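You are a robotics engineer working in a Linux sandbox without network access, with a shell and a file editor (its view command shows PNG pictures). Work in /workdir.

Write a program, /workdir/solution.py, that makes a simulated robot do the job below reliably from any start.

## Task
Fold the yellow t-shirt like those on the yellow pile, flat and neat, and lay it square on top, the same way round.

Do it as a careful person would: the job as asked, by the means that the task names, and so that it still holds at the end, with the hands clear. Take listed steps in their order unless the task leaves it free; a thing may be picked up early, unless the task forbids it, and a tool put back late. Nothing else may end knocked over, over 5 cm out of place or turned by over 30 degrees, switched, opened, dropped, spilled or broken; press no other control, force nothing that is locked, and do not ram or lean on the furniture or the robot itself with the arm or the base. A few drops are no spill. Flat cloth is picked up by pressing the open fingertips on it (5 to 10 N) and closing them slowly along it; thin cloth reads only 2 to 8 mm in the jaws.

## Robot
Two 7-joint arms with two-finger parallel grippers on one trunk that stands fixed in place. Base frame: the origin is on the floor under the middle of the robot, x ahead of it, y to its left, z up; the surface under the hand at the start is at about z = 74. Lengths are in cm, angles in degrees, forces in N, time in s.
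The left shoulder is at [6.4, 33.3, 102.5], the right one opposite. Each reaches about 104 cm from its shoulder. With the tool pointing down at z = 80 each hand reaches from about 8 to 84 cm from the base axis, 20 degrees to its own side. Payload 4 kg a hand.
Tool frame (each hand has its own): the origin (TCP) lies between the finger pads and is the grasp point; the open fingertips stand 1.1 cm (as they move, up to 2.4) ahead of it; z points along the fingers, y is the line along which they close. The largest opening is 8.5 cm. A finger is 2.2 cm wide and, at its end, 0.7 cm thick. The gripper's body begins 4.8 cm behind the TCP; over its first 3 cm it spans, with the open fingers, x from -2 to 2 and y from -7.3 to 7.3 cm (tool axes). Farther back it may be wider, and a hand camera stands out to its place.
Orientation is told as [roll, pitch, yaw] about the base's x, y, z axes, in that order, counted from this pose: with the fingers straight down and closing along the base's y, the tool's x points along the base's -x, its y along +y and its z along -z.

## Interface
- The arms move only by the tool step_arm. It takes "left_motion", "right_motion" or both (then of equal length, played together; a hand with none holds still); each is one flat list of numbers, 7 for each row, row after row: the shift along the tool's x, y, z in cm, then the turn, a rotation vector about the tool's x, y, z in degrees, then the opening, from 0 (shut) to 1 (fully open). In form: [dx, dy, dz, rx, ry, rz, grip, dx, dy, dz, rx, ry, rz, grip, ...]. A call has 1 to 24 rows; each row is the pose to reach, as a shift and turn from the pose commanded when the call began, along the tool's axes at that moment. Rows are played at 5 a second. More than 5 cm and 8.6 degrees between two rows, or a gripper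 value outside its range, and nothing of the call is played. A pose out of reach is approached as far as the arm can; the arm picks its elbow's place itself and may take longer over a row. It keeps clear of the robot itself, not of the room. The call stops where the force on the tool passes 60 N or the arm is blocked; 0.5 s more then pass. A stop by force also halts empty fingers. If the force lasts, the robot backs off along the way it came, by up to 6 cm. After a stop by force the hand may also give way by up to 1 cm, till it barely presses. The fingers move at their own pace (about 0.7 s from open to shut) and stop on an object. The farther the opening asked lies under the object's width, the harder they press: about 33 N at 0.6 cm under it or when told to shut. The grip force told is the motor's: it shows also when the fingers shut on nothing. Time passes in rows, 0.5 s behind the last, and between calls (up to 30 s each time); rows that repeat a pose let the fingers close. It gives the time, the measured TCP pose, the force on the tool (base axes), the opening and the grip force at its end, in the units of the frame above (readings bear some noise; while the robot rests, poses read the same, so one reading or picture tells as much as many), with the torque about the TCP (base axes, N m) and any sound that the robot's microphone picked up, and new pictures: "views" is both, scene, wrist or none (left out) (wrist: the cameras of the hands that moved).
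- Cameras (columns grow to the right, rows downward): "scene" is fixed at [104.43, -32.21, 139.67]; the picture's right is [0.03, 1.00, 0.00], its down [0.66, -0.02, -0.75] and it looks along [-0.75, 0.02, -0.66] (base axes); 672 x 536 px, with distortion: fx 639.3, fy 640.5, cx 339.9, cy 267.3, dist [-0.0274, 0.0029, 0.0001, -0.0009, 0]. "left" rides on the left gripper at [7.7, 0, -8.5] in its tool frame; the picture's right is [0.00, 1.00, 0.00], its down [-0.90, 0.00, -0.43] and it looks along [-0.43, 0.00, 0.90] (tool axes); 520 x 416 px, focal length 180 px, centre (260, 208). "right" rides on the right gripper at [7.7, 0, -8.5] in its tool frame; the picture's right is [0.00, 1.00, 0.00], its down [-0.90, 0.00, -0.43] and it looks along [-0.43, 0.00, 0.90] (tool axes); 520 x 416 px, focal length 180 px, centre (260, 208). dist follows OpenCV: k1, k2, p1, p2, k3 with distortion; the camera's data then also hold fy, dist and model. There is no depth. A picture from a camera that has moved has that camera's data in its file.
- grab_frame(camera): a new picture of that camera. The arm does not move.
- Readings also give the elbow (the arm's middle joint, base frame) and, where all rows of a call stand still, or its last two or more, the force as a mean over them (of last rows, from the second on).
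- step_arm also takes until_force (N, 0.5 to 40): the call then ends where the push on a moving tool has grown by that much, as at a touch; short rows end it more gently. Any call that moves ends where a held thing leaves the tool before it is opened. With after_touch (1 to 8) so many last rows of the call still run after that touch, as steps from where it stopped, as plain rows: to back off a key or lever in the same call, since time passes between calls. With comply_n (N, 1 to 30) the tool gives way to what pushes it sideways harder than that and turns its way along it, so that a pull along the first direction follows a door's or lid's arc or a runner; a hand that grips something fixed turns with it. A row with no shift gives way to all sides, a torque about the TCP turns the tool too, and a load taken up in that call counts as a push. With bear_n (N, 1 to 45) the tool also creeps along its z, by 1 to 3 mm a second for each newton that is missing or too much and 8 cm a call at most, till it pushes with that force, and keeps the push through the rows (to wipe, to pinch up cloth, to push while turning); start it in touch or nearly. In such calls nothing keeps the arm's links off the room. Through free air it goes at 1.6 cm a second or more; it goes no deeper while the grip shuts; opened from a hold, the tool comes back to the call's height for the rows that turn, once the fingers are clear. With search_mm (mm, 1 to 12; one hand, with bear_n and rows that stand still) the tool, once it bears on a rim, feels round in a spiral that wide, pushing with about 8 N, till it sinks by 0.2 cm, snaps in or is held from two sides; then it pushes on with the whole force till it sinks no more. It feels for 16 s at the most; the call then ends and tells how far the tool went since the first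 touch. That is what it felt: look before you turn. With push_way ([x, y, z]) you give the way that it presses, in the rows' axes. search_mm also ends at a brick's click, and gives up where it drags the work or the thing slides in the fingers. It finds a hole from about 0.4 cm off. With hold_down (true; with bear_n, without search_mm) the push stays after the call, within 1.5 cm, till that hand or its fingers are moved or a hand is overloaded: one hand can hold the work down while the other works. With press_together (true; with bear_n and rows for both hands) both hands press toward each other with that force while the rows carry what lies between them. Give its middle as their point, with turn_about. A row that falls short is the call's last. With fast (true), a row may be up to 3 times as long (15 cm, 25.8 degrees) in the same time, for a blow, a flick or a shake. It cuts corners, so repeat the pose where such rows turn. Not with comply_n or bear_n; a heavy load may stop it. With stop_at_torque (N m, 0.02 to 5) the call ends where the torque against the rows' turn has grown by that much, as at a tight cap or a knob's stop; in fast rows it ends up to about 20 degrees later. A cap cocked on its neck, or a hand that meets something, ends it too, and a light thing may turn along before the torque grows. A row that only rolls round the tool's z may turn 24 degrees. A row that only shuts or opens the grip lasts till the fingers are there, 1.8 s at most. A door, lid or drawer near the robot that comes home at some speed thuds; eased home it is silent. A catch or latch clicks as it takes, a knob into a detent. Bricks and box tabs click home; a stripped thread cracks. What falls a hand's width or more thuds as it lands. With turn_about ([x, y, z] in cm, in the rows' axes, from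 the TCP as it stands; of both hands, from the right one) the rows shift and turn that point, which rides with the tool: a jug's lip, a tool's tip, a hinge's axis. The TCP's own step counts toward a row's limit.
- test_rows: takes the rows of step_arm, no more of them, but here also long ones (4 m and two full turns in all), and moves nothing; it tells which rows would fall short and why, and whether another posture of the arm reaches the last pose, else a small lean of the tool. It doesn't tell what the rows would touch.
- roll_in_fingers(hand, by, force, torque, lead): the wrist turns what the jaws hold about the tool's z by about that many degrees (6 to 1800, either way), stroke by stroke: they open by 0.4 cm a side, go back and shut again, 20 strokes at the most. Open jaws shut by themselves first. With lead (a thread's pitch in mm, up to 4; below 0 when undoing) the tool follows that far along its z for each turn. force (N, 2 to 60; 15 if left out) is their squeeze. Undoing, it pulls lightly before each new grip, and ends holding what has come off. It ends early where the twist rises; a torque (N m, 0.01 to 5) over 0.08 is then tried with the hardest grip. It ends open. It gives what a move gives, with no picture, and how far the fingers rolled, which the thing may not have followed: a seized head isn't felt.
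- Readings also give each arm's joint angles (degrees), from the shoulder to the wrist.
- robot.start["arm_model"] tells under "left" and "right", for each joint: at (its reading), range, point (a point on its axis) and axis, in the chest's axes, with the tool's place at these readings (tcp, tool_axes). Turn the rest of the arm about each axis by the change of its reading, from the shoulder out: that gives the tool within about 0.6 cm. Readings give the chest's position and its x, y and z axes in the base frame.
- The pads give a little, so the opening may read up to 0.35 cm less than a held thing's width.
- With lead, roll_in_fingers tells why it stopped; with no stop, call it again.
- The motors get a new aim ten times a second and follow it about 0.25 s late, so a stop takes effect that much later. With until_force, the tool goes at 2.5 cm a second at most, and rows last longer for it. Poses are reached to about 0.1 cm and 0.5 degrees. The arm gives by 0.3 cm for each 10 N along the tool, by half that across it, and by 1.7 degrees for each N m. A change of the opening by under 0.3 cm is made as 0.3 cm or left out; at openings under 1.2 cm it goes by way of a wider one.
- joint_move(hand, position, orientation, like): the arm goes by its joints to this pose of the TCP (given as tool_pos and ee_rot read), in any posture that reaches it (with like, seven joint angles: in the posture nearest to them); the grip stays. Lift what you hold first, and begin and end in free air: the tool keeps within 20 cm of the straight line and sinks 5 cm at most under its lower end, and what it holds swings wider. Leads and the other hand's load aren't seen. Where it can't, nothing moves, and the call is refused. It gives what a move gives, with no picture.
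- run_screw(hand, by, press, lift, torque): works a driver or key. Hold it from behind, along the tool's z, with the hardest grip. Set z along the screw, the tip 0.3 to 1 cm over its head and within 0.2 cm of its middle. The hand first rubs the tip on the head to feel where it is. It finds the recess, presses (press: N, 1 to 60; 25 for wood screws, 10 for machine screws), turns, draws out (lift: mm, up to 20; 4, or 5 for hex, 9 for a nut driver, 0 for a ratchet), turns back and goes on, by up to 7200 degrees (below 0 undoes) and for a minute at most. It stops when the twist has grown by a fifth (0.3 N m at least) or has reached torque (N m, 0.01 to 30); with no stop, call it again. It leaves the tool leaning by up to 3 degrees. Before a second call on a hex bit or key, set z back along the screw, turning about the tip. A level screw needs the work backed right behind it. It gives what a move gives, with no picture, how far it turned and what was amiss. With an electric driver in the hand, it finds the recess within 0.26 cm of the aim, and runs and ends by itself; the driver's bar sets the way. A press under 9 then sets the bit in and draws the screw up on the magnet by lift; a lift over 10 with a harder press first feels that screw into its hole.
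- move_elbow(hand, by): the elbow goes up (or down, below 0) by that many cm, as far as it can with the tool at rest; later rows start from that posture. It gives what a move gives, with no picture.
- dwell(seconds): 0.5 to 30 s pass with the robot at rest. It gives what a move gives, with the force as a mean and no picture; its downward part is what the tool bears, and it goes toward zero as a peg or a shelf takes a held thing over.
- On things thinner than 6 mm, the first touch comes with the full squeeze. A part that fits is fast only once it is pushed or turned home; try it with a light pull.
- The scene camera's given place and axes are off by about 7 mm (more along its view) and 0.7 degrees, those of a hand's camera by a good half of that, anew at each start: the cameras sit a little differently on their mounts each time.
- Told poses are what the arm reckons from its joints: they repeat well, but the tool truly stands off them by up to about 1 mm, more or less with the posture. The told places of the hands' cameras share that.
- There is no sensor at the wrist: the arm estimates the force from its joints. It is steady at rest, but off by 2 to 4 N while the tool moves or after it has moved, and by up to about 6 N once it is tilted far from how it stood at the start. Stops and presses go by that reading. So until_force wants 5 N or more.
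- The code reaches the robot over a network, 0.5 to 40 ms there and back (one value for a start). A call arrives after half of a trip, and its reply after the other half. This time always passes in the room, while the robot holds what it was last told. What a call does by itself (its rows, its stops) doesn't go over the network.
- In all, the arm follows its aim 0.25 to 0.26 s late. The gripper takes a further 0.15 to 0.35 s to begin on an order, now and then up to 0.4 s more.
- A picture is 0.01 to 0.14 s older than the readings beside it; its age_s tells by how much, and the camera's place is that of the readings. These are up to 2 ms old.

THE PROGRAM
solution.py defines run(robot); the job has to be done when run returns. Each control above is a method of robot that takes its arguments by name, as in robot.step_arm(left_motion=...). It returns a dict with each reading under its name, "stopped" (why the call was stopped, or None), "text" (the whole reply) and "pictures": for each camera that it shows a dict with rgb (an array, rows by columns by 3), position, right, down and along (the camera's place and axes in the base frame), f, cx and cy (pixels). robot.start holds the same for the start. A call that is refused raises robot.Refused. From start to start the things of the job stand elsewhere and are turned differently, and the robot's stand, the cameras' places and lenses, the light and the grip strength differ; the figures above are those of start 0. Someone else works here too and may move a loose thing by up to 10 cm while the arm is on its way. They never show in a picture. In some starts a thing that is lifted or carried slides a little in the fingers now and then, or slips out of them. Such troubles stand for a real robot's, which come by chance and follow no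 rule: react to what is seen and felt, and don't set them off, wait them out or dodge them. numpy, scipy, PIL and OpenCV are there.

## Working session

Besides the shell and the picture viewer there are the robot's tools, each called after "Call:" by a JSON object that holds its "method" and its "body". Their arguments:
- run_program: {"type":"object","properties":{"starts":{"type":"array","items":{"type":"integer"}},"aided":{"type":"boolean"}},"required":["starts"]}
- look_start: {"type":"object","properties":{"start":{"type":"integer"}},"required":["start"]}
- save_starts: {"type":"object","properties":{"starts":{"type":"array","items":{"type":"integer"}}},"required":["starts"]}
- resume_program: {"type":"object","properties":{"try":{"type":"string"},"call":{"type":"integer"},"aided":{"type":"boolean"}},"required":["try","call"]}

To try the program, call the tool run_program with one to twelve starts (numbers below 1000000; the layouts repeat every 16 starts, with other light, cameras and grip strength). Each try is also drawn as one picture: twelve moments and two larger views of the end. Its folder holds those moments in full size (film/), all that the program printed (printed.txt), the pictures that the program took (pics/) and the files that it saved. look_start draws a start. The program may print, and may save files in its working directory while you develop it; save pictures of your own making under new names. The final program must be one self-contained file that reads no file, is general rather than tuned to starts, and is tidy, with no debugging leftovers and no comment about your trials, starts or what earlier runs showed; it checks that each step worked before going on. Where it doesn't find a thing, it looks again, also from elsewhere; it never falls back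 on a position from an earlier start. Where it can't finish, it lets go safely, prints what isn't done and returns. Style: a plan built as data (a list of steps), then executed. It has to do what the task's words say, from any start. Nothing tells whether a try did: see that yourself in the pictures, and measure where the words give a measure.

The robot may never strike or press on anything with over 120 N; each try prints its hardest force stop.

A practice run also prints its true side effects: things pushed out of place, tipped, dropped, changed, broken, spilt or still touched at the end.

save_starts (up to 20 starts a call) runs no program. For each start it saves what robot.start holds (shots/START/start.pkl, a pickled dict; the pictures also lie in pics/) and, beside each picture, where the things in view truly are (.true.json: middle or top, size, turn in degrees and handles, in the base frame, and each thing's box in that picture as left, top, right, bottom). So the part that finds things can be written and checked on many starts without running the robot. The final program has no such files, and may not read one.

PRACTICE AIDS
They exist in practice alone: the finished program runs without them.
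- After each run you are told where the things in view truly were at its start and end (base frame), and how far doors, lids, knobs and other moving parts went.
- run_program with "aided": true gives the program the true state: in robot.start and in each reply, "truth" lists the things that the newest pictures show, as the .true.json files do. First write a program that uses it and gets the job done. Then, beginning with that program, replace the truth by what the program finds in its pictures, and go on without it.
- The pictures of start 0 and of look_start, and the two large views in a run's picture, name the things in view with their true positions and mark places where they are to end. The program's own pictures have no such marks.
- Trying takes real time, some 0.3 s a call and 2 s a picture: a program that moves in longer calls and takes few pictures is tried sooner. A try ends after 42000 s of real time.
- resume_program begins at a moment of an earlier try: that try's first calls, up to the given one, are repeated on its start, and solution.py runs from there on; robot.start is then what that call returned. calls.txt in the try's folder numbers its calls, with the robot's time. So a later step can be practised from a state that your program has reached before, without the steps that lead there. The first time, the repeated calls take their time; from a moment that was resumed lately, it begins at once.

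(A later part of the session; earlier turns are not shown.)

```bash
cd /workdir && cat dev/d_job.py
```

```text
# ---------------------------------------------------------------- the table and what stands on it

CORNERS = np.array([(-1, -1), (1, -1), (1, 1), (-1, 1)])
HELD = 0.08                                     # the least opening that means cloth in the jaws
ROUNDING = np.array([0.45, 0.6])                # rounded edges make a pile look this much smaller on each side
PARKED = 2.0                                    # how near to its goal the pile is pushed
FACE = (16, -10, 6)                             # the patch between a folded shirt's collar and its fold: width, from, to
CURVING = 1.4                                   # the most degrees that it is turned in a centimetre's push


class Bench(Arms):
    """Looks at the table, and keeps track of its free room and of the pile."""

    def __init__(self, robot):
        super().__init__(robot)
        self.balance = {hand: Balance() for hand in HANDS}
        self.balance['scene'] = lambda shot: shot  #dev
        self.shots = [self.balance[hand](robot.start["pictures"][hand]) for hand in HANDS]
        self.into = self.edge = self.inside = self.room = None
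        self.pile = self.home = self.half = self.top = None
        self.crease = None                      # shading that marks a wrinkle in this light
        self.overlap = np.zeros(2)              # how far a shirt laid on the pile shifts the middle of its outline
        self.misses = 0

    def picture(self, hand):
        return self.balance[hand](self.call("grab_frame", camera=hand)["pictures"][hand])

    def aside(self):
        """A shift of the viewpoint that changes with every fruitless look."""
        return way(137 * self.misses) * min(6 * self.misses, 14)

    def rest_pose(self, hand):
        heading = angle(self.into) + (20 if hand == "left" else -15)
        return above(SHOULDER[hand][:2] + 52 * way(heading), 32), tool(heading, 12), FULL_OPEN

    def look(self, place, height, hand="right"):
        """A hand's picture from over a place; the other hand, if it is empty, keeps out of it."""
        goals, idle = {hand: view_pose(hand, place, height)}, other(hand)
        if self.opening[idle] > 0 and apart(self.tip(idle), self.rest_pose(idle)[0]) > 3:
            goals[idle] = self.rest_pose(idle)
        self.travel(goals)
        return self.picture(hand)

    def map_table(self):
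        green = table_seen(self.shots)
        cloth = np.any([sample_mask(shot, above(ROOM.xy, 0), is_cloth(shot)) for shot in self.shots], 0)
        self.inside = np.minimum(ROOM.depth(hull(largest(green))), ROOM.xy @ self.into - self.edge)
        self.room = ROOM.depth(~opened((self.inside > 1.5) & ~green & ~grown(cloth, 4), 3))
        cv2.imwrite('map.png', np.dstack([np.clip(self.room * 20, 0, 255), np.clip(self.inside * 20, 0, 255), cloth * 255]).astype(np.uint8))  #dev

    def survey(self):
        seen = table_seen(self.shots[:2])
        if seen.sum() * ROOM.cell ** 2 < 300:
            self.go({hand: view_pose(hand, SHOULDER[hand][:2] + (50, 0) + self.aside(), 55) for hand in HANDS})
            self.shots[:2] = [self.picture(hand) for hand in HANDS]
            raise Setback("the table is not in view")
        self.into, near = front_edge(largest(seen))
        self.edge = near + 1.2                  # the table's green front face makes its edge look nearer
        goals = {}
        for hand, x, y, height in (("left", -18, 25, 46), ("right", -20, 29, 54)):
            foot = SHOULDER[hand][:2] + self.into * (self.edge - SHOULDER[hand][:2] @ self.into)
            goals[hand] = view_pose(hand, Frame(foot, self.into).at(x, y) + self.aside(), height)
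        self.go({hand: self.unwinding(hand, goals[hand]) for hand in HANDS}, goals, fast=True)
        self.shots += [self.picture(hand) for hand in HANDS]
        self.straighten(HANDS)
        self.map_table()

    def back_off(self, shift):
        with suppress(Setback):                 # losing touch may end this move early
            self.go({"right": (self.tip("right") + shift,), "rows": 2})

    def pile_gap(self, xy, pile=None):
        """Distance from the pile, whose shirts do not lie quite flush."""
        x, y = (pile or self.pile).own(xy)
        return np.maximum(np.abs(x) - self.half[0] - 0.5, np.abs(y - 0.8) - self.half[1] - 0.8)

    def free(self, xy):
        return np.minimum(ROOM.read(self.room, xy), self.pile_gap(xy))

    def shirt_view(self, shot, place, radius=42, height=0.4):
        """The cloth on the table, without the pile."""
        eye = np.array(shot["position"])

        def allowed(level):
            sights = [eye + (level - eye) * (TABLE_Z + z - eye[2]) / (level[..., 2:] - eye[2])
                      for z in np.linspace(0, self.top, 4)]
            return (ROOM.read(self.inside, level[..., :2]) > -2) & (self.pile_gap(np.array(sights)[..., :2]) > 0.5).all(0)

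        return View(shot, place, height, radius, allowed)

    def pile_view(self, shot, place, height):
        return View(shot, place, height, 22, lambda level: apart(level[..., :2], place) < 21, dimmest=0.5)

    def find_pile(self):
        """Knows the pile by its print and outline, and feels how high it is."""
        fits, level = [], 5
        for shot in self.shots[-2:]:
            brown = sample_mask(shot, above(ROOM.xy, level), is_print(shot)) & (self.inside > 0)
            count, patches = cv2.connectedComponents(opened(brown, 2).astype(np.uint8))
            for patch in range(1, count):
                with suppress(Setback):
                    fits.append(self.pile_view(shot, ROOM.xy[patches == patch].mean(0), level).fit_folded())
        frame, size, misfit = min(fits, key=lambda fit: fit[2], default=(None, None, np.inf))
        log('   pile candidates', [(r1(f[0].origin), r1(f[1]), round(f[2], 2)) for f in fits])  #dev
        if misfit > 2.5:
            self.misses += 1
            raise Setback("no pile is in view")
        middle = frame.at(0, size[1] / 2)
        self.travel({"right": (above(middle, 17), tool(bearing("right", middle)), 3), "left": self.rest_pose("left")})
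        self.go({"right": (above(middle, 11),)})
        touched = self.go({"right": (above(middle, 1),), "step": 0.5}, until_force=6)
        self.top = self.tip("right")[2] - TABLE_Z
        self.go({"right": (self.tip("right") + 5 * UP,)})
        if not touched or self.top > 10:
            raise Setback("the pile's top was not felt")
        self.half = None
        shot = self.measure_pile(Frame(middle, frame.up))
        self.home = self.pile
        self.crease = max(np.percentile(self.pile_view(shot, self.pile.origin, self.top - 0.3).shading(self.pile, *FACE), 83), 0.045)
        log('   crease', round(self.crease, 3))  #dev

    def wrinkles(self, view, frame, *patch):
        """The share of a patch that is more shaded than the pile's smooth top."""
        return (view.shading(frame, *patch) > self.crease).mean()

    def measure_pile(self, expected):
        """Finds the pile's middle and axes near the expected ones; the first time, also its size."""
        for attempt in range(3):
            place = expected.origin + 5 * attempt * way(120 * attempt)
            shot = self.look(place, self.top + 34 + 5 * attempt)
            with suppress(Setback):
                view = self.pile_view(shot, place, self.top - 1)
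                if self.half is None:
                    frame, size, misfit = view.fit_folded()
                else:
                    size = 2 * (self.half - ROUNDING)
                    frame, _, misfit = view.fit(lambda: folded_shape(*size), Frame(expected.at(0, -self.half[1]), expected.up), most=4)
                    misfit = np.median(np.abs(misfit))
                view.draw(f'v{self.calls:03d}_pile', frame, folded_shape(*size))  #dev
                if misfit < 1.5:
                    self.half = size / 2 + ROUNDING
                    self.pile = Frame(frame.at(*((0, size[1] / 2 + 0.1) - self.overlap)), frame.up)
                    log(f'[{self.calls}] t={self.state["clock"]} pile', r1(self.pile.origin), round(angle(frame.up), 1), 'expected', r1(expected.origin), 'size', r1(size), 'misfit', round(misfit, 2), 'top', round(self.top, 2), 'truth', [(t['centre'], wrap(t['yaw'] + 90)) for k, t in self.truths.items() if k != 'shirt'])  #dev
                    return shot
        raise Setback("the pile is not where it was expected")

    def pushing_points(self, start, end, shares):
        """Where the pushed face is touched, and its inward normal, at shares of the arc that takes the pile from one frame to another."""
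        stroke, turn = end.origin - start.origin, turn_between(start.up, end.up)
        sides = np.array([start.right, start.up, -start.right, -start.up])
        side = np.argmax(turned(sides, turn / 2) @ stroke)
        ahead, course = turned(sides[side], turn * shares), turned(stroke, turn * (shares - 0.5))
        middle = start.origin + np.outer(shares, stroke) - np.outer(np.radians(turn) * shares * (1 - shares) / 2, left_of(stroke))
        lever = np.radians(turn) * (self.half @ self.half) / 3 / np.linalg.norm(stroke)
        return middle - course * self.half[side % 2] / (course[0] @ ahead[0]) - lever * left_of(ahead), ahead

    def first_stroke(self, goal, room):
        """Where the first push is to end: it runs along one of the pile's axes, aslant and curved only as far as
        friction allows. Of two pushes, the roomier order is taken."""
        def cost(start, end):
            if apart(start.origin, end.origin) < PARKED:
                return 0
            (touch,), (ahead,) = self.pushing_points(start, end, np.zeros(1))
            fingers, corners = touch - 3.3 * ahead, end.at(*(CORNERS * self.half).T)
            return (5 + over(11 - ROOM.read(room, fingers)) ** 2 / 8 + over(27 - apart(fingers, SHOULDER["right"][:2])) ** 2 / 8
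                    + (over(2 - ROOM.read(room, corners)) ** 2 + over(-4 - ROOM.read(self.inside, corners)) ** 2).sum())

        pile, turn = self.pile, turn_between(self.pile.up, goal.up)
        midway = Frame(pile.origin, turned(pile.up, turn / 2))
        x, y = midway.own(goal.origin)
        strokes = np.array([(np.clip(x, -abs(y) / 5, abs(y) / 5), y), (x, np.clip(y, -abs(x) / 5, abs(x) / 5))])
        stops = [Frame(midway.at(*stroke), turned(pile.up, np.clip(turn, -CURVING * far, CURVING * far)))
                 for stroke, far in zip(strokes, apart(strokes, 0)) if far >= min(3, apart(strokes, 0).max())]
        return min(stops, key=lambda stop: cost(pile, stop) + cost(stop, goal) + abs(turn_between(stop.up, goal.up)) / 10)

    @staticmethod
    def pushing_pose(place, ahead, backward):
        """Both fingertips stand at the lowest shirt; close to the shoulder the hand rolls aside, and one pushes."""
        choices = tool(angle(ahead), 10, np.array(sorted(range(-40, 41, 5), key=abs)))
        axes = choices[np.argmin(over(strain("right", above(place, 1.3), choices[..., 2]) + 0.3))]
        if backward or abs(axes[2, 1]) < 0.2:
            return above(place, 1.2), tool(angle(-ahead)) if backward else axes, 5.5
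        return above(place + 1.6 * np.sign(axes[2, 1]) * axes[:2, 1], 0.5 + sag(axes)), axes, 2.5

    def push_pile(self, end):
        """Slides the pile with the fingertips on its lowest shirt."""
        touches, aheads = self.pushing_points(self.pile, end, np.linspace(0, 1, 5))
        backward = np.abs(wrap(angle(aheads) - bearing("right", touches))).max() > 125
        for gap in (3.3, 5.8):
            tip, axes, opening = self.pushing_pose(touches[0] - gap * aheads[0], aheads[0], backward)
            log('   push', r1(self.pile.own(end.origin)), 'turn', round(turn_between(self.pile.up, end.up)), 'from', r1(tip), 'roll', round(np.degrees(np.arcsin(axes[2, 1]))), 'lean', round(np.degrees(np.arcsin(axes[2, 0]))))  #dev
            self.travel({"right": (above(tip[:2], self.top + 13), axes, opening)})
            self.go({"right": (above(tip[:2], self.top + 3), axes)})
            self.go({"right": (tip, axes), "step": 0.5}, until_force=8)
            raised = self.tip("right")[2] - tip[2]
            if raised < 0.7:
                break
        else:
            raise Setback("there is no room for the fingers beside the pile")
        poses = [self.pushing_pose(touch - 0.8 * ahead, ahead, backward) for touch, ahead in zip(touches, aheads)]
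        blocked = self.go(*[{"right": (tip + raised * UP, *rest), "step": 0.5} for tip, *rest in poses], until_force=20)
        self.show(f'pushed, blocked {blocked}'); self.picture('scene')  #dev
        reached = self.tip("right")
        self.back_off(np.r_[-2 * aheads[-1], 1])
        self.measure_pile(Frame(end.origin + (reached - poses[-1][0])[:2], self.pile.up if blocked else end.up))
        if blocked:
            raise Setback("the pile does not slide")

    def move_pile(self, goal, shirt=None, near=PARKED):
        """Slides the pile into a frame, keeping clear of the shirt in a view."""
        room = self.room if shirt is None else np.minimum(self.room, 4 - shirt.grid.read(shirt.depth, ROOM.xy))
        for _ in range(6):
            if apart(self.pile.origin, goal.origin) < near:
                return
            self.push_pile(self.first_stroke(goal, room))
        raise Setback("the pile does not go where it is pushed")

    def return_pile(self):
        """Slides the pile back to where it stood; if it is left turned, out and back once more."""
        self.move_pile(self.home, near=3)
        turn = turn_between(self.pile.up, self.home.up)
        if abs(turn) > 18:
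            self.push_pile(Frame(self.pile.at(-8, 0), turned(self.pile.up, turn.clip(-8 * CURVING, 8 * CURVING))))
            self.move_pile(self.home, near=3)
        if abs(turn_between(self.pile.up, self.home.up)) > 25:
            raise Setback("the pile stands turned against how it stood")


# ---------------------------------------------------------------- handling cloth

@dataclass
class Grip:
    """A place to pinch, and the direction from the cloth's edge inward."""
    place: np.ndarray
    inward: np.ndarray
    headings: tuple = ()                        # where the hand may face; if given, only the outer finger gathers
    opening: float = 3.2
    least: float = 0.17                         # the opening that means a good hold


def facing(direction):
    """The headings of a hand whose jaws close across this direction."""
    return angle(direction), angle(-direction)


def ramp(drop, drag):
    """The way (distance from its end, height) along which cloth that hangs down by `drop` is laid and dragged."""
    return [(drop + drag, drop + 3), (drop - 3, drop - 4)]


class Hands(Bench):
    """Pinches, lays and lets go of cloth."""

    def __init__(self, robot):
        super().__init__(robot)
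        self.taken = {}                         # each hand's pose just after its last pinch
        self.surplus = {}                       # how much more cloth it holds for having pinched again

    def holding(self):
< truncated lines 262-717 >
...     self.see_halved()
        shirt, (left, right) = self.shirt, self.line_ends(RIGHT, RIGHT + self.collar, 1.9)
        planned = self.stances({hand: above(self.pile.at(*at), self.top + 2) for hand, at in zip(HANDS, PILE_STATIONS[0])},
                               {"left": facing(self.pile.up)[:1], "right": facing(self.pile.up)}, STACKING)
        headings = {hand: [heading_of(planned[hand]) + angle(right - left) - angle(self.pile.up)] for hand in HANDS}
        self.take("waist", {"left": Grip(left, shirt.up, headings["left"], 3.6, 0.27),
                            "right": Grip(right, -shirt.up, headings["right"], 4.0, 0.27)}, rest=0.6)
        self.parts["right"] = None
        log('   TWIST halved', [round(wrap(2 * (heading_of(self.axes(h)) - angle(shirt.up))) / 2) for h in HANDS], 'lean', [round(np.degrees(np.arcsin(self.axes(h)[2, 0]))) for h in HANDS])  #dev

    def fold_right(self):
        """Lays the shirt on the pile from the left, so that its right side comes to lie under it."""
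        levels = np.array([self.shirt.own(self.tip(hand)[:2])[1] for hand in HANDS]) - np.mean(self.edges) + 0.7
        log('   held at', r1([self.shirt.own(self.tip(h)[:2]) for h in HANDS]), 'middle', round(np.mean(self.edges), 1))  #dev
        self.stacked = True
        ends = {hand: self.pile.at(RIGHT - self.surplus[hand], y) for hand, y in zip(HANDS, levels)}
        self.lay(self.hang(ends, -self.pile.right, [(27, 24), (19, 18)], 2.0, STACKING, self.top, 2.5))
        self.let_go({hand: 1.5 * self.pile.right for hand in HANDS})

    def find_on_pile(self, view, offset=0.0):
        """Finds the shirt's axes on the pile, and gives how far its print and collar lie from their places."""
        if not view.face_up:
            raise Setback("the shirt's print does not show on the pile")
        x, y = self.pile.own(view.grid.xy[view.print])
        self.shirt = Frame(self.pile.at(x.mean(), y.max() - EARS), self.pile.up)
        self.collar = view.collar(self.shirt)
        rx, ry = self.pile.own(view.rim); log(f'[{self.calls}] t={self.state["clock"]} ON PILE x {r1([rx.min(), rx.max()])} y {r1([ry.min(), ry.max()])} half {r1(self.half)} print off {x.mean():.1f} {y.max() - EARS + np.mean(self.edges):.1f} collar {x.mean() + self.collar:.1f} area {view.area(view.print):.0f} wrinkles {self.wrinkles(view, self.pile, *FACE):.2f} overlap {r1(self.overlap)}'); view.draw(f'v{self.calls:03d}_stacked', Frame(self.pile.at(0, -20), self.pile.up), (CORNERS * self.half + (0, 20)).T); self.picture('scene'); self.tell(self.pile); self.picture('left')  #dev
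        return max(abs(x.mean() - offset), abs(x.mean() + self.collar - offset), abs(y.max() - EARS + np.mean(self.edges)))

    def check_right(self):
        view = self.pile_view(self.look(self.pile.origin, self.top + 34), self.pile.origin, self.top + 1.2)
        if type(self.robot).__name__ == 'Mock': self.shirt = Frame(self.pile.at(0, -33), self.pile.up); return  #dev
        x = self.pile.own(view.rim)[0]
        if self.find_on_pile(view, DRAWN) > 3.2 or x.max() > self.half[0] + 4 or x.min() > -self.half[0] - 1.5:
            raise Setback("the shirt's face does not lie on the pile with its left side hanging over")

    def follow_pile(self):
        """The pinch for the left fold may slide and swivel the pile. While the shirt's left side is raised,
        the pile's left edge shows by how much; its own rounding and taper are allowed for."""
        pile, levels = self.pile, np.arange(-8, 1.5)
        with suppress(Setback):
            view = self.pile_view(self.picture("left"), pile.origin, self.top - 0.7)
            gaps = np.array([self.half[0] - view.extent(pile.at(0, y), -pile.right) for y in levels])
            seen = (gaps > -2) & (gaps < 5)
            if seen.sum() > 5:
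                slope = theilslopes(gaps[seen], levels[seen])[0]
                up, level = turned(pile.up, np.clip(-np.degrees(slope) - 4, 0, 12)), np.median(levels[seen])
                pivot = pile.at(LEFT + over(np.median(gaps[seen]) - 0.7), level)
                self.pile = Frame(Frame(pivot, up).at(-LEFT, -level), up)
            log('   edge', r1(gaps), 'swivel', round(turn_between(pile.up, self.pile.up), 1), 'slid', r1(pile.own(self.pile.origin)), 'truth', [(t['centre'], wrap(t['yaw'] + 90)) for k, t in self.truths.items() if k != 'shirt']); self.tell(self.pile)  #dev

    def fold_left(self):
        """Pinches the line of the left side fold, raises it until that side hangs free, and lays it back."""
        pile, x, opening = self.pile, LEFT - self.pile.own(self.shirt.origin)[0], V['opening']
        V['on'] = True  #dev
        self.take(None, {hand: Grip(place, pile.right, facing(pile.up), opening, least)
                         for hand, place, least in zip(HANDS, self.line_ends(x, x, 3.2), (0.27, 0.38))}, rest=self.top + 0.6, clear=2)
        V['on'] = False; self.picture('scene'); self.picture('right'); self.tell(pile)  #dev
        log('   held at', r1([pile.own(self.tip(h)[:2]) for h in HANDS]))  #dev
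        log('   TWIST left', [round(wrap(2 * (heading_of(self.axes(h)) - angle(pile.up))) / 2) for h in HANDS], 'lean', [round(np.degrees(np.arcsin(self.axes(h)[2, 0]))) for h in HANDS])  #dev
        ends = {hand: (LEFT + opening / 2 - DRAWN + self.surplus[hand], pile.own(self.tip(hand)[:2])[1]) for hand in HANDS}
        legs = self.hang({hand: pile.at(*end) for hand, end in ends.items()}, pile.right + 0.15 * pile.up,
                         [(14.6, 14.6), (7.8, 9.8)], 2.0, STACKING, self.top, 2.5)
        self.follow_pile()
        shifts = {hand: np.r_[self.pile.at(*end) - pile.at(*end), 0] for hand, end in ends.items()}
        self.lay([{**leg, **{hand: (leg[hand][0] + shifts[hand], leg[hand][1]) for hand in HANDS}} for leg in legs])
        self.let_go({hand: -1.5 * self.pile.right for hand in HANDS})

    def overhangs(self, view):
        """For each point of the rim, how far it lies outside the pile's sides and outside its ends."""
        return np.abs(self.pile.own(view.rim)).T - self.half

    def tuck(self):
        """Pushes what sticks out back over the pile, with the fingertips just above the pile's top."""
        pile = self.pile
        for attempt in range(3):
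            view = self.pile_view(self.look(pile.origin, self.top + 34), pile.origin, self.top + 1.5)
            with suppress(Setback): self.find_on_pile(view)  #dev
            beyond = self.overhangs(view)
            out, axis = beyond.max(), np.argmax(beyond.max(0))
            if type(self.robot).__name__ == 'Mock': out, axis = 2.0, attempt % 2; beyond[:, axis] = np.array(pile.own(view.rim))[axis] * (1 if attempt == 0 else -1)  #dev
            log('   sticks out', round(out, 1), axis)  #dev
            if not (1.0 if attempt else V['tuck']) < out < 5:
                return
            side = (pile.right, pile.up)[axis]
            farthest = view.rim[beyond[:, axis] > beyond[:, axis].max() - 0.4]
            outward = side * np.sign((farthest[0] - pile.origin) @ side)
            point = np.median(farthest[(farthest - pile.origin) @ outward > 0], 0)
            start, edge, end = (point + (ahead + 1.1) * outward for ahead in (1.8, 1 - out, -0.8 - out))
            axes = self.stances({"right": above(start, self.top - 0.5)}, {"right": facing(outward)}, PINCHING)["right"]
            level = self.top + 0.35 + 1.1 * abs(axes[2, 0])
            self.travel({"right": (above(start, self.top + 13), axes, 2.2)})
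            self.go({"right": (above(start, self.top + 3),)}, {"right": (above(start, level - 0.8),), "step": 1.5})
            stop = self.go({"right": (above(edge, level),), "step": 0.5}, {"right": (above(end, level),), "step": 0.5}, until_force=7)
            log('   tucked', r1(pile.own(point)), r1(pile.own(self.tip('right')[:2])), stop, 'lean', round(np.degrees(np.arcsin(axes[2, 0]))), self.state['right_force']); self.picture('scene')  #dev
            self.back_off(np.r_[2 * outward, 1])

    def pat(self):
        """Pats the side folds flat, and feels that the shirt is there."""
        points, felt = [self.pile.at(*at) for at in PATS], []
        axes = self.stances({"right": above(points[1], self.top + 2)}, {"right": facing(self.pile.right)}, PINCHING)["right"]
        self.travel({"right": (above(points[0], self.top + 14), axes, 6.5), "left": self.rest_pose("left")})
        for point in points:
            self.go({"right": (above(self.tip("right")[:2], self.top + 7),)}, {"right": (above(point, self.top + 7),)},
                    {"right": (above(point, self.top + 4.5),)})
            self.go({"right": (above(point, self.top - 1),), "step": 0.5}, until_force=6)
            felt.append(self.tip("right")[2] + 0.55 - TABLE_Z - self.top)   # open fingers are a little shorter
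            self.back_off(5 * UP)
        self.go({"right": (self.tip("right") + 4 * UP,)})
        log('   felt', r1(felt))  #dev
        self.stacked = max(felt) > 0.5
        if min(felt) < 0.3:
            raise Setback("the shirt does not cover the pile")

    def check_stack(self):
        pile, self.overlap = self.pile, np.zeros(2)
        view = self.pile_view(self.measure_pile(pile), pile.origin, self.top + 1.5)
        self.overlap, self.pile = np.array(pile.own(self.pile.origin)), pile
        if type(self.robot).__name__ == 'Mock': return  #dev
        log('   overhang', round(self.overhangs(view).max(), 1))  #dev
        if self.find_on_pile(view) > 3 or self.overhangs(view).max() > 1.9 or self.wrinkles(view, pile, *FACE) > 0.45:
            raise Setback("the shirt does not lie neatly on the pile")

    def carrier(self, height):
        """A hand that holds the shirt above this height, by a known part if possible."""
        hands = [hand for hand in HANDS[::-1] if hand in self.holding() and self.tip(hand)[2] > TABLE_Z + height]
        return max(hands, key=lambda hand: self.parts[hand] is not None, default=None)

    def clear(self, hands):
        """Opens these hands and takes them out of the way."""
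        shut = {hand: np.zeros(2) for hand in hands if self.opening[hand] == 0}
        if shut:
            self.let_go(shut)
        if self.into is not None:
            self.travel({hand: self.rest_pose(hand) for hand in hands})

    def recover(self, carrier):
        """After a setback: clears the hands, but for one that is to carry on with the shirt."""
        back = {hand: self.taken[hand] for hand in self.holding()
                if hand in self.taken and 3 < apart(self.tip(hand), self.taken[hand][0]) < 22}
        if back and not carrier:
            with suppress(Setback):
                self.go(back)
        for _ in range(3):
            with suppress(Setback):
                self.straighten(HANDS, 45)
                return self.clear([hand for hand in HANDS if hand != carrier])

    def put_down(self, hand):
        """Lays down the shirt that hangs from a hand."""
        top, end = above(self.spot.at(-4, 42), 50), above(self.spot.at(-8, 10), 6)
        with suppress(Setback):
            self.go({hand: (above(self.tip(hand)[:2], 45),)}, {hand: (top, tool(bearing(hand, top)))}, {hand: (end, tool(bearing(hand, end)))})
        self.recover(None)


@dataclass
class Step:
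    aim: str
    action: Callable
    fallback: str                               # the step to go back to when this one does not work out
    carry: float = 16                           # a hand that then holds the shirt higher than this draws it out anew


PLAN = [
    Step("map the table", Job.survey, "map the table"),
    Step("find the pile", Job.find_pile, "map the table"),
    Step("choose the working place", Job.choose_places, "map the table"),
    Step("clear the working place", Job.clear_place, "clear the working place"),
    Step("pick up the shirt", Job.pick_up, "pick up the shirt"),
    Step("draw the shirt out", Job.draw_out, "pick up the shirt", carry=1),
    Step("lay the shirt by its diagonal", Job.lay_diagonal, "pick up the shirt", carry=0),
    Step("open the shirt out", Job.open_out, "pick up the shirt"),
    Step("see how the shirt lies", Job.see_open, "pick up the shirt"),
    Step("spread the shirt", Job.spread, "see how the shirt lies"),
    Step("fold the shirt in half", Job.fold_half, "see how the shirt lies"),
    Step("check the halved shirt", Job.see_halved, "see how the shirt lies"),
    Step("bring the pile in reach of both hands", Job.fetch_pile, "bring the pile in reach of both hands"),
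    Step("take the halved shirt", Job.take_halved, "check the halved shirt"),
    Step("lay the shirt on the pile with its right side under", Job.fold_right, "check the first side fold", carry=12),
    Step("check the first side fold", Job.check_right, "clear the working place"),
    Step("fold the left side under", Job.fold_left, "check the first side fold", carry=np.inf),
    Step("tuck in what sticks out", Job.tuck, "pat the shirt flat"),
    Step("pat the shirt flat", Job.pat, "clear the working place"),
    Step("check the shirt on the pile", Job.check_stack, "clear the working place"),
    Step("put the pile back", Job.return_pile, "put the pile back"),
]
MOST_SETBACKS, MOST_SECONDS = 12, 700


def run(robot):
    variants(robot)  #dev
    job, aims = Job(robot), [step.aim for step in PLAN]
    at, failed = 0, []
    while at < len(PLAN):
        step = PLAN[at]
        log(f'== {step.aim} t={job.state["clock"]} call {job.calls}')  #dev
        if job.state['clock'] > V['stop'] + 120 * (9 < at) and at != 8 or at == 20 and V['stop'] < 999: log('END (cut)'); return  #dev
        try:
            step.action(job)
            if at > 3: job.picture('scene')  #dev
            at += 1
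        except (Setback, ValueError, IndexError, KeyError, TypeError) as trouble:
            if not isinstance(trouble, Setback): import traceback; log(traceback.format_exc())  #dev
            print(f"Could not {step.aim}: {trouble}.")
            log('   SETBACK', trouble); job.show('setback'); job.picture('scene')  #dev
            if job.state['clock'] > V['stop']: log('END (cut)'); return  #dev
            failed.append(step.aim)
            spent = len(failed) > MOST_SETBACKS or job.state["clock"] > MOST_SECONDS
            carrier = job.carrier(step.carry)
            job.recover(carrier)
            if carrier and (spent or failed[-3:] == [step.aim] * 3 or not job.place_is_clear()):
                job.put_down(carrier)
                at = aims.index("clear the working place")
            else:
                at = aims.index("draw the shirt out" if carrier else step.fallback)
            if spent:
                at = min(at, aims.index(step.aim)) if carrier else aims.index(step.aim)
                break
    undone = aims[at:]
    if undone and job.home is not None:
        with suppress(Setback):
            job.return_pile()
            undone.pop()
    print("Not done: " + "; ".join(undone) + "." if undone else "The shirt lies folded on the pile.")
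    log('END', job.state['clock'], undone)  #dev
```

```bash
cd /workdir && sed -n 258,500p dev/d_job.py
```

```text
        self.taken = {}                         # each hand's pose just after its last pinch
        self.surplus = {}                       # how much more cloth it holds for having pinched again

    def holding(self):
        return [hand for hand in HANDS if self.opening[hand] == 0 and HELD <= self.width(hand) < 1.5]

    def check_hold(self, hands):
        if not set(hands) <= set(self.holding()):
            raise Setback("the cloth has slipped from the fingers")

    def press_and_shut(self, low, shifts, clear, press):
        self.go({hand: (low[hand] + clear * UP,) for hand in low})
        before = {hand: self.push(hand) for hand in low}
        self.go({"step": 0.5, **{hand: (low[hand] - 0.9 * UP,) for hand in low}}, until_force=6)

        def deeper(hand, least):
            return self.tip(hand) - UP * np.clip((press - self.push(hand) + before[hand]) / 18, least, 0.5)

        touch = {h: (round(float(self.tip(h)[2] - low[h][2]), 2), self.push(h)) for h in low}  #dev
        self.go({hand: (deeper(hand, 0.15) - 0.2 * abs(self.axes(hand)[2, 0]) * UP,) for hand in low})
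        mid = {h: self.push(h) for h in low}  #dev
        deep = {hand: deeper(hand, 0) for hand in low}
        self.go({hand: (deep[hand],) for hand in low},
                {"rows": int((min(self.opening[hand] for hand in low) - 1.5) / 0.33),
                 **{hand: (deep[hand] + shifts[hand], None, 1.5) for hand in low}},
                {hand: (None, None, 0) for hand in low}, {hand: (deep[hand] + shifts[hand] + 2.5 * UP,) for hand in low})
        for h in low: log(f'   pinch {h} at {r1(low[h])} head {wrap(heading_of(self.axes(h))):.0f} lean {np.degrees(np.arcsin(self.axes(h)[2,0])):.0f} shift {np.linalg.norm(shifts[h]):.1f} touch {touch[h]} F {before[h]} {mid[h]} width {self.width(h)} t={self.state["clock"]}')  #dev

    def pinch(self, grips, rest=0.35, clear=1.0):
        """Pinches cloth that lies `rest` high and lifts it a little."""
        axes = self.stances({hand: above(grip.place, rest) for hand, grip in grips.items()},
                            {hand: grip.headings or [bearing(hand, grip.place)] for hand, grip in grips.items()}, PINCHING)
        shifts = {hand: axes[hand][:, 1] * (axes[hand][:2, 1] @ grip.inward) * bool(grip.headings) * grip.opening / 2
                  for hand, grip in grips.items()}
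        for attempt in range(3):
            low = {hand: above(grip.place + 0.5 * attempt * grip.inward, rest) + heel(axes[hand]) for hand, grip in grips.items()}
            if attempt == 0:
                self.travel({hand: (low[hand] + (clear + 1 + sag(axes[hand])) * UP - 6 * axes[hand][:, 2], axes[hand], grip.opening)
                             for hand, grip in grips.items()})
            else:
                self.go({hand: (low[hand] + clear * UP,) for hand in low},
                        {hand: (None, None, grip.opening) for hand, grip in grips.items()})
            if rest > 3 and len(self.parts) and V.get('on'): self.press_and_shut(low, {h: s * (attempt > 0 or not V['sym']) for h, s in shifts.items()}, clear, V['press'] + attempt)  #dev
            else:  #dev
             self.press_and_shut(low, shifts, clear, 8 + attempt)
            self.surplus.update(dict.fromkeys(grips, min(0.9 * attempt, 1.3)))
            self.taken.update({hand: (self.tip(hand), axes[hand]) for hand in grips})
            grips = {hand: grip for hand, grip in grips.items() if self.width(hand) < (grip.least if attempt < 2 else HELD)}
            if not grips:
                return
        raise Setback("the fingers found no hold")

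    def tauten(self, most):
        """Draws the hands apart, to this span at most, until the cloth pulls, and eases off again."""
        def at(span):
            return {hand: (above(middle + sign * span / 2 * line, 11),) for hand, sign in zip(HANDS, (-1, 1))}

        left, right = (self.tip(hand)[:2] for hand in HANDS)
        middle, line = (left + right) / 2, unit(right - left)
        self.go(at(self.span()))
        taut = self.go({"step": 0.3, **at(max(most, self.span() + 1))}, until_force=5)
        log(f'   tauten {apart(left, right):.1f} -> {self.span():.1f} of {most:.1f} taut {taut} F {self.state["left_force"]} {self.state["right_force"]} w {self.width("left")} {self.width("right")}')  #dev
        self.go(at(max(self.span() - 1 - 0.8 * taut, apart(left, right))))
        self.check_hold(HANDS)

    def hang(self, ends, trail, path, rest, manner, support=0.0, pace=3.5):
        """Hangs what both hands hold at the start of a path (see ramp). Gives the legs that lay it down
        along that, so that it trails from the hands, which come to `ends`, in the direction `trail`."""
        left, right = (self.tip(hand) for hand in HANDS)
        line = ends["right"] - ends["left"]
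        turn = wrap(angle(line) - angle(right - left))
        low = self.stances({hand: above(ends[hand], support + rest) for hand in HANDS},
                           {hand: [heading_of(self.axes(hand)) + turn] for hand in HANDS}, manner)
        descent, high = [], low
        for back, height in [(0, rest), (3, rest + 2)] + path[::-1]:
            tips = {hand: above(ends[hand] + trail * back, support + height + sag(low[hand]) * (height < 8)) for hand in HANDS}
            if height > 8:
                high = self.stances(tips, {hand: [heading_of(low[hand])] for hand in HANDS}, ALOFT, high)
            descent.insert(0, {"step": pace if back else pace / 2, **{hand: (tips[hand], high[hand]) for hand in HANDS}})
        start, goal, ascent = (left + right) / 2, (tips["left"] + tips["right"]) / 2, []
        for rise, share, step in ((0.45, 0.2, 4.5), (0.95, 0.55, 4.5), (1, 1, pace + 1)):
            centre = start + (goal - start) * (share, share, rise)
            span = np.linalg.norm(line) if share == 1 else min(self.span(), np.linalg.norm(line) - 0.8)
            half = np.r_[way(angle(line) - turn * (1 - share)) * span / 2, 0]
            ascent.append({"step": step, **{hand: (centre + sign * half, between(self.axes(hand), high[hand], share))
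                                            for hand, sign in zip(HANDS, (-1, 1))}})
        self.go(*ascent, {"rows": round(11 / pace)})
        self.check_hold(HANDS)
        self.show(f'hung, turn {turn:.0f}'); self.picture('scene')  #dev
        return descent[1:]

    def lay(self, legs):
        self.go(*legs)
        self.check_hold(HANDS)
        self.show('laid')  #dev
        if self.tip('left')[2] > TABLE_Z + 6: self.picture('scene')  #dev

    def let_go(self, strokes, opening=3.2):
        """Opens, the finger on the cloth's side staying where it is, smooths the pinched edge by a stroke, and rises."""
        jaws = {hand: self.axes(hand)[:, 1] * (1, 1, 0) for hand in strokes}
        wide = {hand: self.tip(hand) + jaws[hand] * (jaws[hand][:2] @ unit(strokes[hand])) * opening / 2 for hand in strokes}
        ends = {hand: wide[hand] + np.r_[strokes[hand], 0.1] for hand in strokes}
        self.go({hand: (None, None, 1.4) for hand in strokes}, {"rows": 2, **{hand: (wide[hand], None, opening) for hand in strokes}},
                {"step": 1.5, **{hand: (ends[hand],) for hand in strokes}},
                {hand: (ends[hand] + 4 * UP - 3 * self.axes(hand)[:, 2],) for hand in strokes})


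# ---------------------------------------------------------------- the job

HALF = 22.5                                     # from the hem to where the sides are held for the cross fold
RIGHT, LEFT = 8.0, -6.6                         # the lines along which the halved shirt is held for its side folds
DRAWN = 1.8                                     # how far the left fold draws the shirt's face to the left
PATS = [(6.3, -5.5), (6.3, 4.5), (-6.3, 4.5), (-6.3, -5.5)]

# Parts of the shirt: how far from the hem they are held, how far apart at most, and what hangs lowest from them.
LEVEL = {"hem": 3.5, "shoulder": 39.0, "sleeve": 35.0}
WIDEST = {"hem": 30.5, "shoulder": 30.5, "sleeve": 42.0}
TAIL = {"hem": "sleeve", "waist": "sleeve", "sleeve": "hem", "shoulder": "hem", "neck": "hem", None: "hem"}

# Where the hands work on the shirt, in its axes: the left hand, the right hand, their height.
FLAT_STATIONS = [((-8.5, 36), (-2, -3), 0), ((-14, 1), (14, 1), 0), ((-14, 52), (14, 52), 44),
                 ((-13, 39), (13, 39), 0), ((-13, -9), (13, -9), 42), ((-14.5, HALF), (14.5, HALF), 0)]
DIAGONAL_STATIONS = [((22, 0), (-22, 0), 0), ((22, 34), (-22, 34), 30), ((22, 0), (12, 27), 0)]
HALVED_STATIONS = [((-14.5, HALF), (14.5, HALF), 0), ((-14.5, 48), (14.5, 48), 25),
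                   ((RIGHT, HALF), (RIGHT, 41), 0), ((RIGHT, HALF), (RIGHT, 41), 20)]
PILE_STATIONS = [((RIGHT, -10), (RIGHT, 8), 8), ((LEFT, -10), (LEFT, 8), 6)]

# Points of the shirt's right half, and the free room that the cloth or a hand needs there.
FLAT_ROOM = [(0, 0, 3), (BODY, 0, 3), (BODY, 15, 3), (22.5, 33, 1.5), (12, 42, 3), (0, LENGTH, 3), (4, 15, 3), (7, 29, 3),
             (14, 2, 7.5), (13, 39, 7.5), (10, 50, 0), (10, -6, 0)]
DIAGONAL_ROOM = [(23, 0, 8), (0, 0, 3), (0, 14, 3), (20, 14, 2), (10, 27, 6), (0, 28, 5)]
HALVED_ROOM = [(0, HALF - 3, 3), (BODY, HALF - 3, 2), (14.5, HALF, 7.5), (22.5, 33, 1), (8, 33, 3), (BODY, LENGTH, 3), (7, LENGTH, 7.5), (12, 49, 0)]


def cramping(frames, needs, room, most=np.inf):
    """A cost for shirts in these frames lacking the free room that they need."""
    return sum(over(min(need, most) - room(frames.at(sign * x, y))) ** 2 / 4 for x, y, need in needs for sign in (-1, 1))


def reaching(frames, stations):
    """A cost for the arms reaching the stations in these frames."""
    return sum(effort(hand, frames.at(*at), height) for *ats, height in stations for hand, at in zip(HANDS, ats))


def twisting(frames, stations):
    """A cost for the left hand having to face away from the frames' axis to find reach and room at the stations."""
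    cost, up, twists = 0, angle(frames.up), np.arange(0, 61, 15)[:, None, None]
    for left, right, height in stations:
        left, right = above(frames.at(*left), height), above(frames.at(*right), height)
        axes = tool(up + wrap(bearing("left", left) - up).clip(-twists, twists), np.arange(20, 51, 10)[:, None])
        gap = room_between(body("left", left, axes), body("right", right, tool(up)))
        cost = cost + ((twists / 30) ** 2 + over(strain("left", left, axes[..., 2]) + 0.5) + over(7 - gap) / 2).min((0, 1))
    return cost


def pushing(starts, ends):
    """A cost for pushing a pile between these frames, which takes two strokes unless it goes along one of its axes."""
    midway, turn = Frame(starts.origin, unit(starts.up + ends.up)), np.abs(turn_between(starts.up, ends.up))
    x, y = midway.own(ends.origin)
    cost = turn / 18 + over(turn - CURVING * np.maximum(np.abs(x), np.abs(y)))
    for along, across, axis in ((x, y, midway.right), (y, x, midway.up)):
        lean = lean_needed("right", starts.origin - 14 * np.sign(along)[..., None] * axis, 0)
        cost = cost + (np.abs(along) > np.maximum(PARKED, np.abs(across) / 5)) * (0.9 + np.abs(along) / 24 + over(lean - 6) / 3)
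    return cost


class Job(Hands):
    """The steps of the plan."""

    def __init__(self, robot):
        super().__init__(robot)
        self.place = self.spot = self.parking = self.waiting = None
        self.shirt = self.view = self.edges = self.collar = self.diagonal = None
        self.parts = {}                         # what part of the shirt each hand took last
        self.lead = None, "neck"                # where to pick the shirt up (None: by its sharpest tip), and what part that is
        self.holds = []                         # the parts by which it can be laid flatter, best first
        self.lays = 0                           # how often it has been laid so
        self.hem_next = False
        self.stacked = False                    # whether it may lie on the pile

    def rank(self, frames, stations, needs, cost, count):
        """The best frames to work in and their costs, by reach, by the room on the table and between the arms."""
        cost = (cost + reaching(frames, stations) / 3 + cramping(frames, needs, lambda xy: ROOM.read(self.room, xy))
                + 2 * cramping(frames, needs, lambda xy: ROOM.read(self.inside, xy), 3))
        best = np.argsort(cost)[:6 * count]
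        frames, cost = frames[best], cost[best]
        crowds = np.array([crowding(frames.at(*left), frames.at(*right), height) for left, right, height in stations])
        cost = cost + (crowds / 3 + 2 * over(crowds - 2)).sum(0)
        best = np.argsort(cost)[:count]
        return frames[best], cost[best]

    def best_frame(self, frames, stations, needs, cost):
        frames, cost = self.rank(frames, stations, needs, cost + cramping(frames, needs, self.pile_gap), 50)
        log(f'   best frame cost {cost.min():.1f}')  #dev
        return frames[0]

    def frames(self, y, turns):
        """Frames with the point (0, y) anywhere on the table's near part, their collars turned so far from straight in."""
        points = ROOM.xy[::4, ::4][(self.inside[::4, ::4] > 2) & (self.room[::4, ::4] > 3)]
        points = points[apart(points, SHOULDER["left"][:2]) < 110]
        ups = np.tile(turned(self.into, turns), (len(points), 1))
        return Frame(np.repeat(points, len(turns), 0) - y * ups, ups)

    def pile_places(self, turns):
        """Frames into which the pile can be pushed, its own first, and their costs."""
        centres = ROOM.xy[::4, ::4][self.inside[::4, ::4] > 8]
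        centres = np.r_[[self.pile.origin], centres[apart(centres, self.pile.origin) < 45]]
        piles = Frame(np.tile(centres, (len(turns), 1)), turned(self.pile.up, np.repeat(turns, len(centres))))
        corners = np.array([piles.at(*corner) for corner in CORNERS * self.half])
        cost = (over(26 - apart(piles.at(0, -self.half[1] - 3.3), SHOULDER["right"][:2])) ** 2 / 12
                + over(14 - ROOM.read(self.inside, piles.origin)) ** 2 / 6 + (over(3 - ROOM.read(self.room, corners)) ** 2).sum(0))
        return piles, np.r_[0, cost[1:]]

    def choose_places(self):
        """Chooses where the pile takes the shirt, where the shirt is spread, and where the pile waits meanwhile."""
        self.view = self.shirt_view(self.shots[-1], self.pile.origin + 25 * left_of(self.into), 60, 1.5)
        self.place = self.view.centre
        parkings, cost = self.pile_places([0, -12, -24])
        beside = Frame(parkings.origin + 35 * left_of(self.into) - 28 * self.into, self.into)
        cost += (reaching(parkings, PILE_STATIONS) + twisting(parkings, PILE_STATIONS) + pushing(parkings, self.pile) / 2
                 + cramping(beside, HALVED_ROOM, lambda xy: ROOM.read(self.room, xy)) / 4
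                 + over(lean_needed("right", beside.at(RIGHT, 36), 0).clip(0, 60) - 8) / 5)
        waitings, waiting_cost = self.pile_places([0])
        onward = cost + pushing(waitings[:, None], parkings) / 2
        trip = pushing(self.pile, waitings)
        spots, spot_cost = self.rank(self.frames(LENGTH / 2, np.arange(0, 151, 5)), FLAT_STATIONS, FLAT_ROOM, 0, 600)
        cost = (spot_cost[:, None] + waiting_cost + trip + onward.min(1)
                + cramping(spots, FLAT_ROOM, lambda xy: self.pile_gap(xy[:, None], waitings))
                + over(2 - self.pile_gap(self.view.rim[::6, None], waitings).min(0)) ** 2 / 2 * (trip > 0))
        spot, waiting = np.unravel_index(np.argmin(cost), cost.shape)
        self.spot, self.waiting, self.parking = spots[spot], waitings[waiting], parkings[np.argmin(onward[waiting])]
        log(f'   PLACES spot {self.uv(self.spot.at(0, 22))} up {wrap(angle(self.spot.up) - angle(self.into)):.0f} cost {spot_cost[spot]:.1f} {cost.min():.1f}; pile {self.uv(self.pile.origin)} up {wrap(angle(self.pile.up) - angle(self.into)):.0f} waits {self.uv(self.waiting.origin)} parks {self.uv(self.parking.origin)} own {r1(self.pile.own(self.parking.origin))} turn {turn_between(self.pile.up, self.parking.up):.0f}')  #dev

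    def uv(self, p): return r1([(p - SHOULDER["left"][:2]) @ -left_of(self.into), p @ self.into - self.edge])  #dev
  #dev
    def place_is_clear(self):
        return apart(self.pile.origin, self.waiting.origin) < PARKED

    def clear_place(self):
        """Slides the pile to where it waits, unless it is there."""
        self.move_pile(self.waiting, self.view)

    def look_at_shirt(self, height=52, level=0.4):
```

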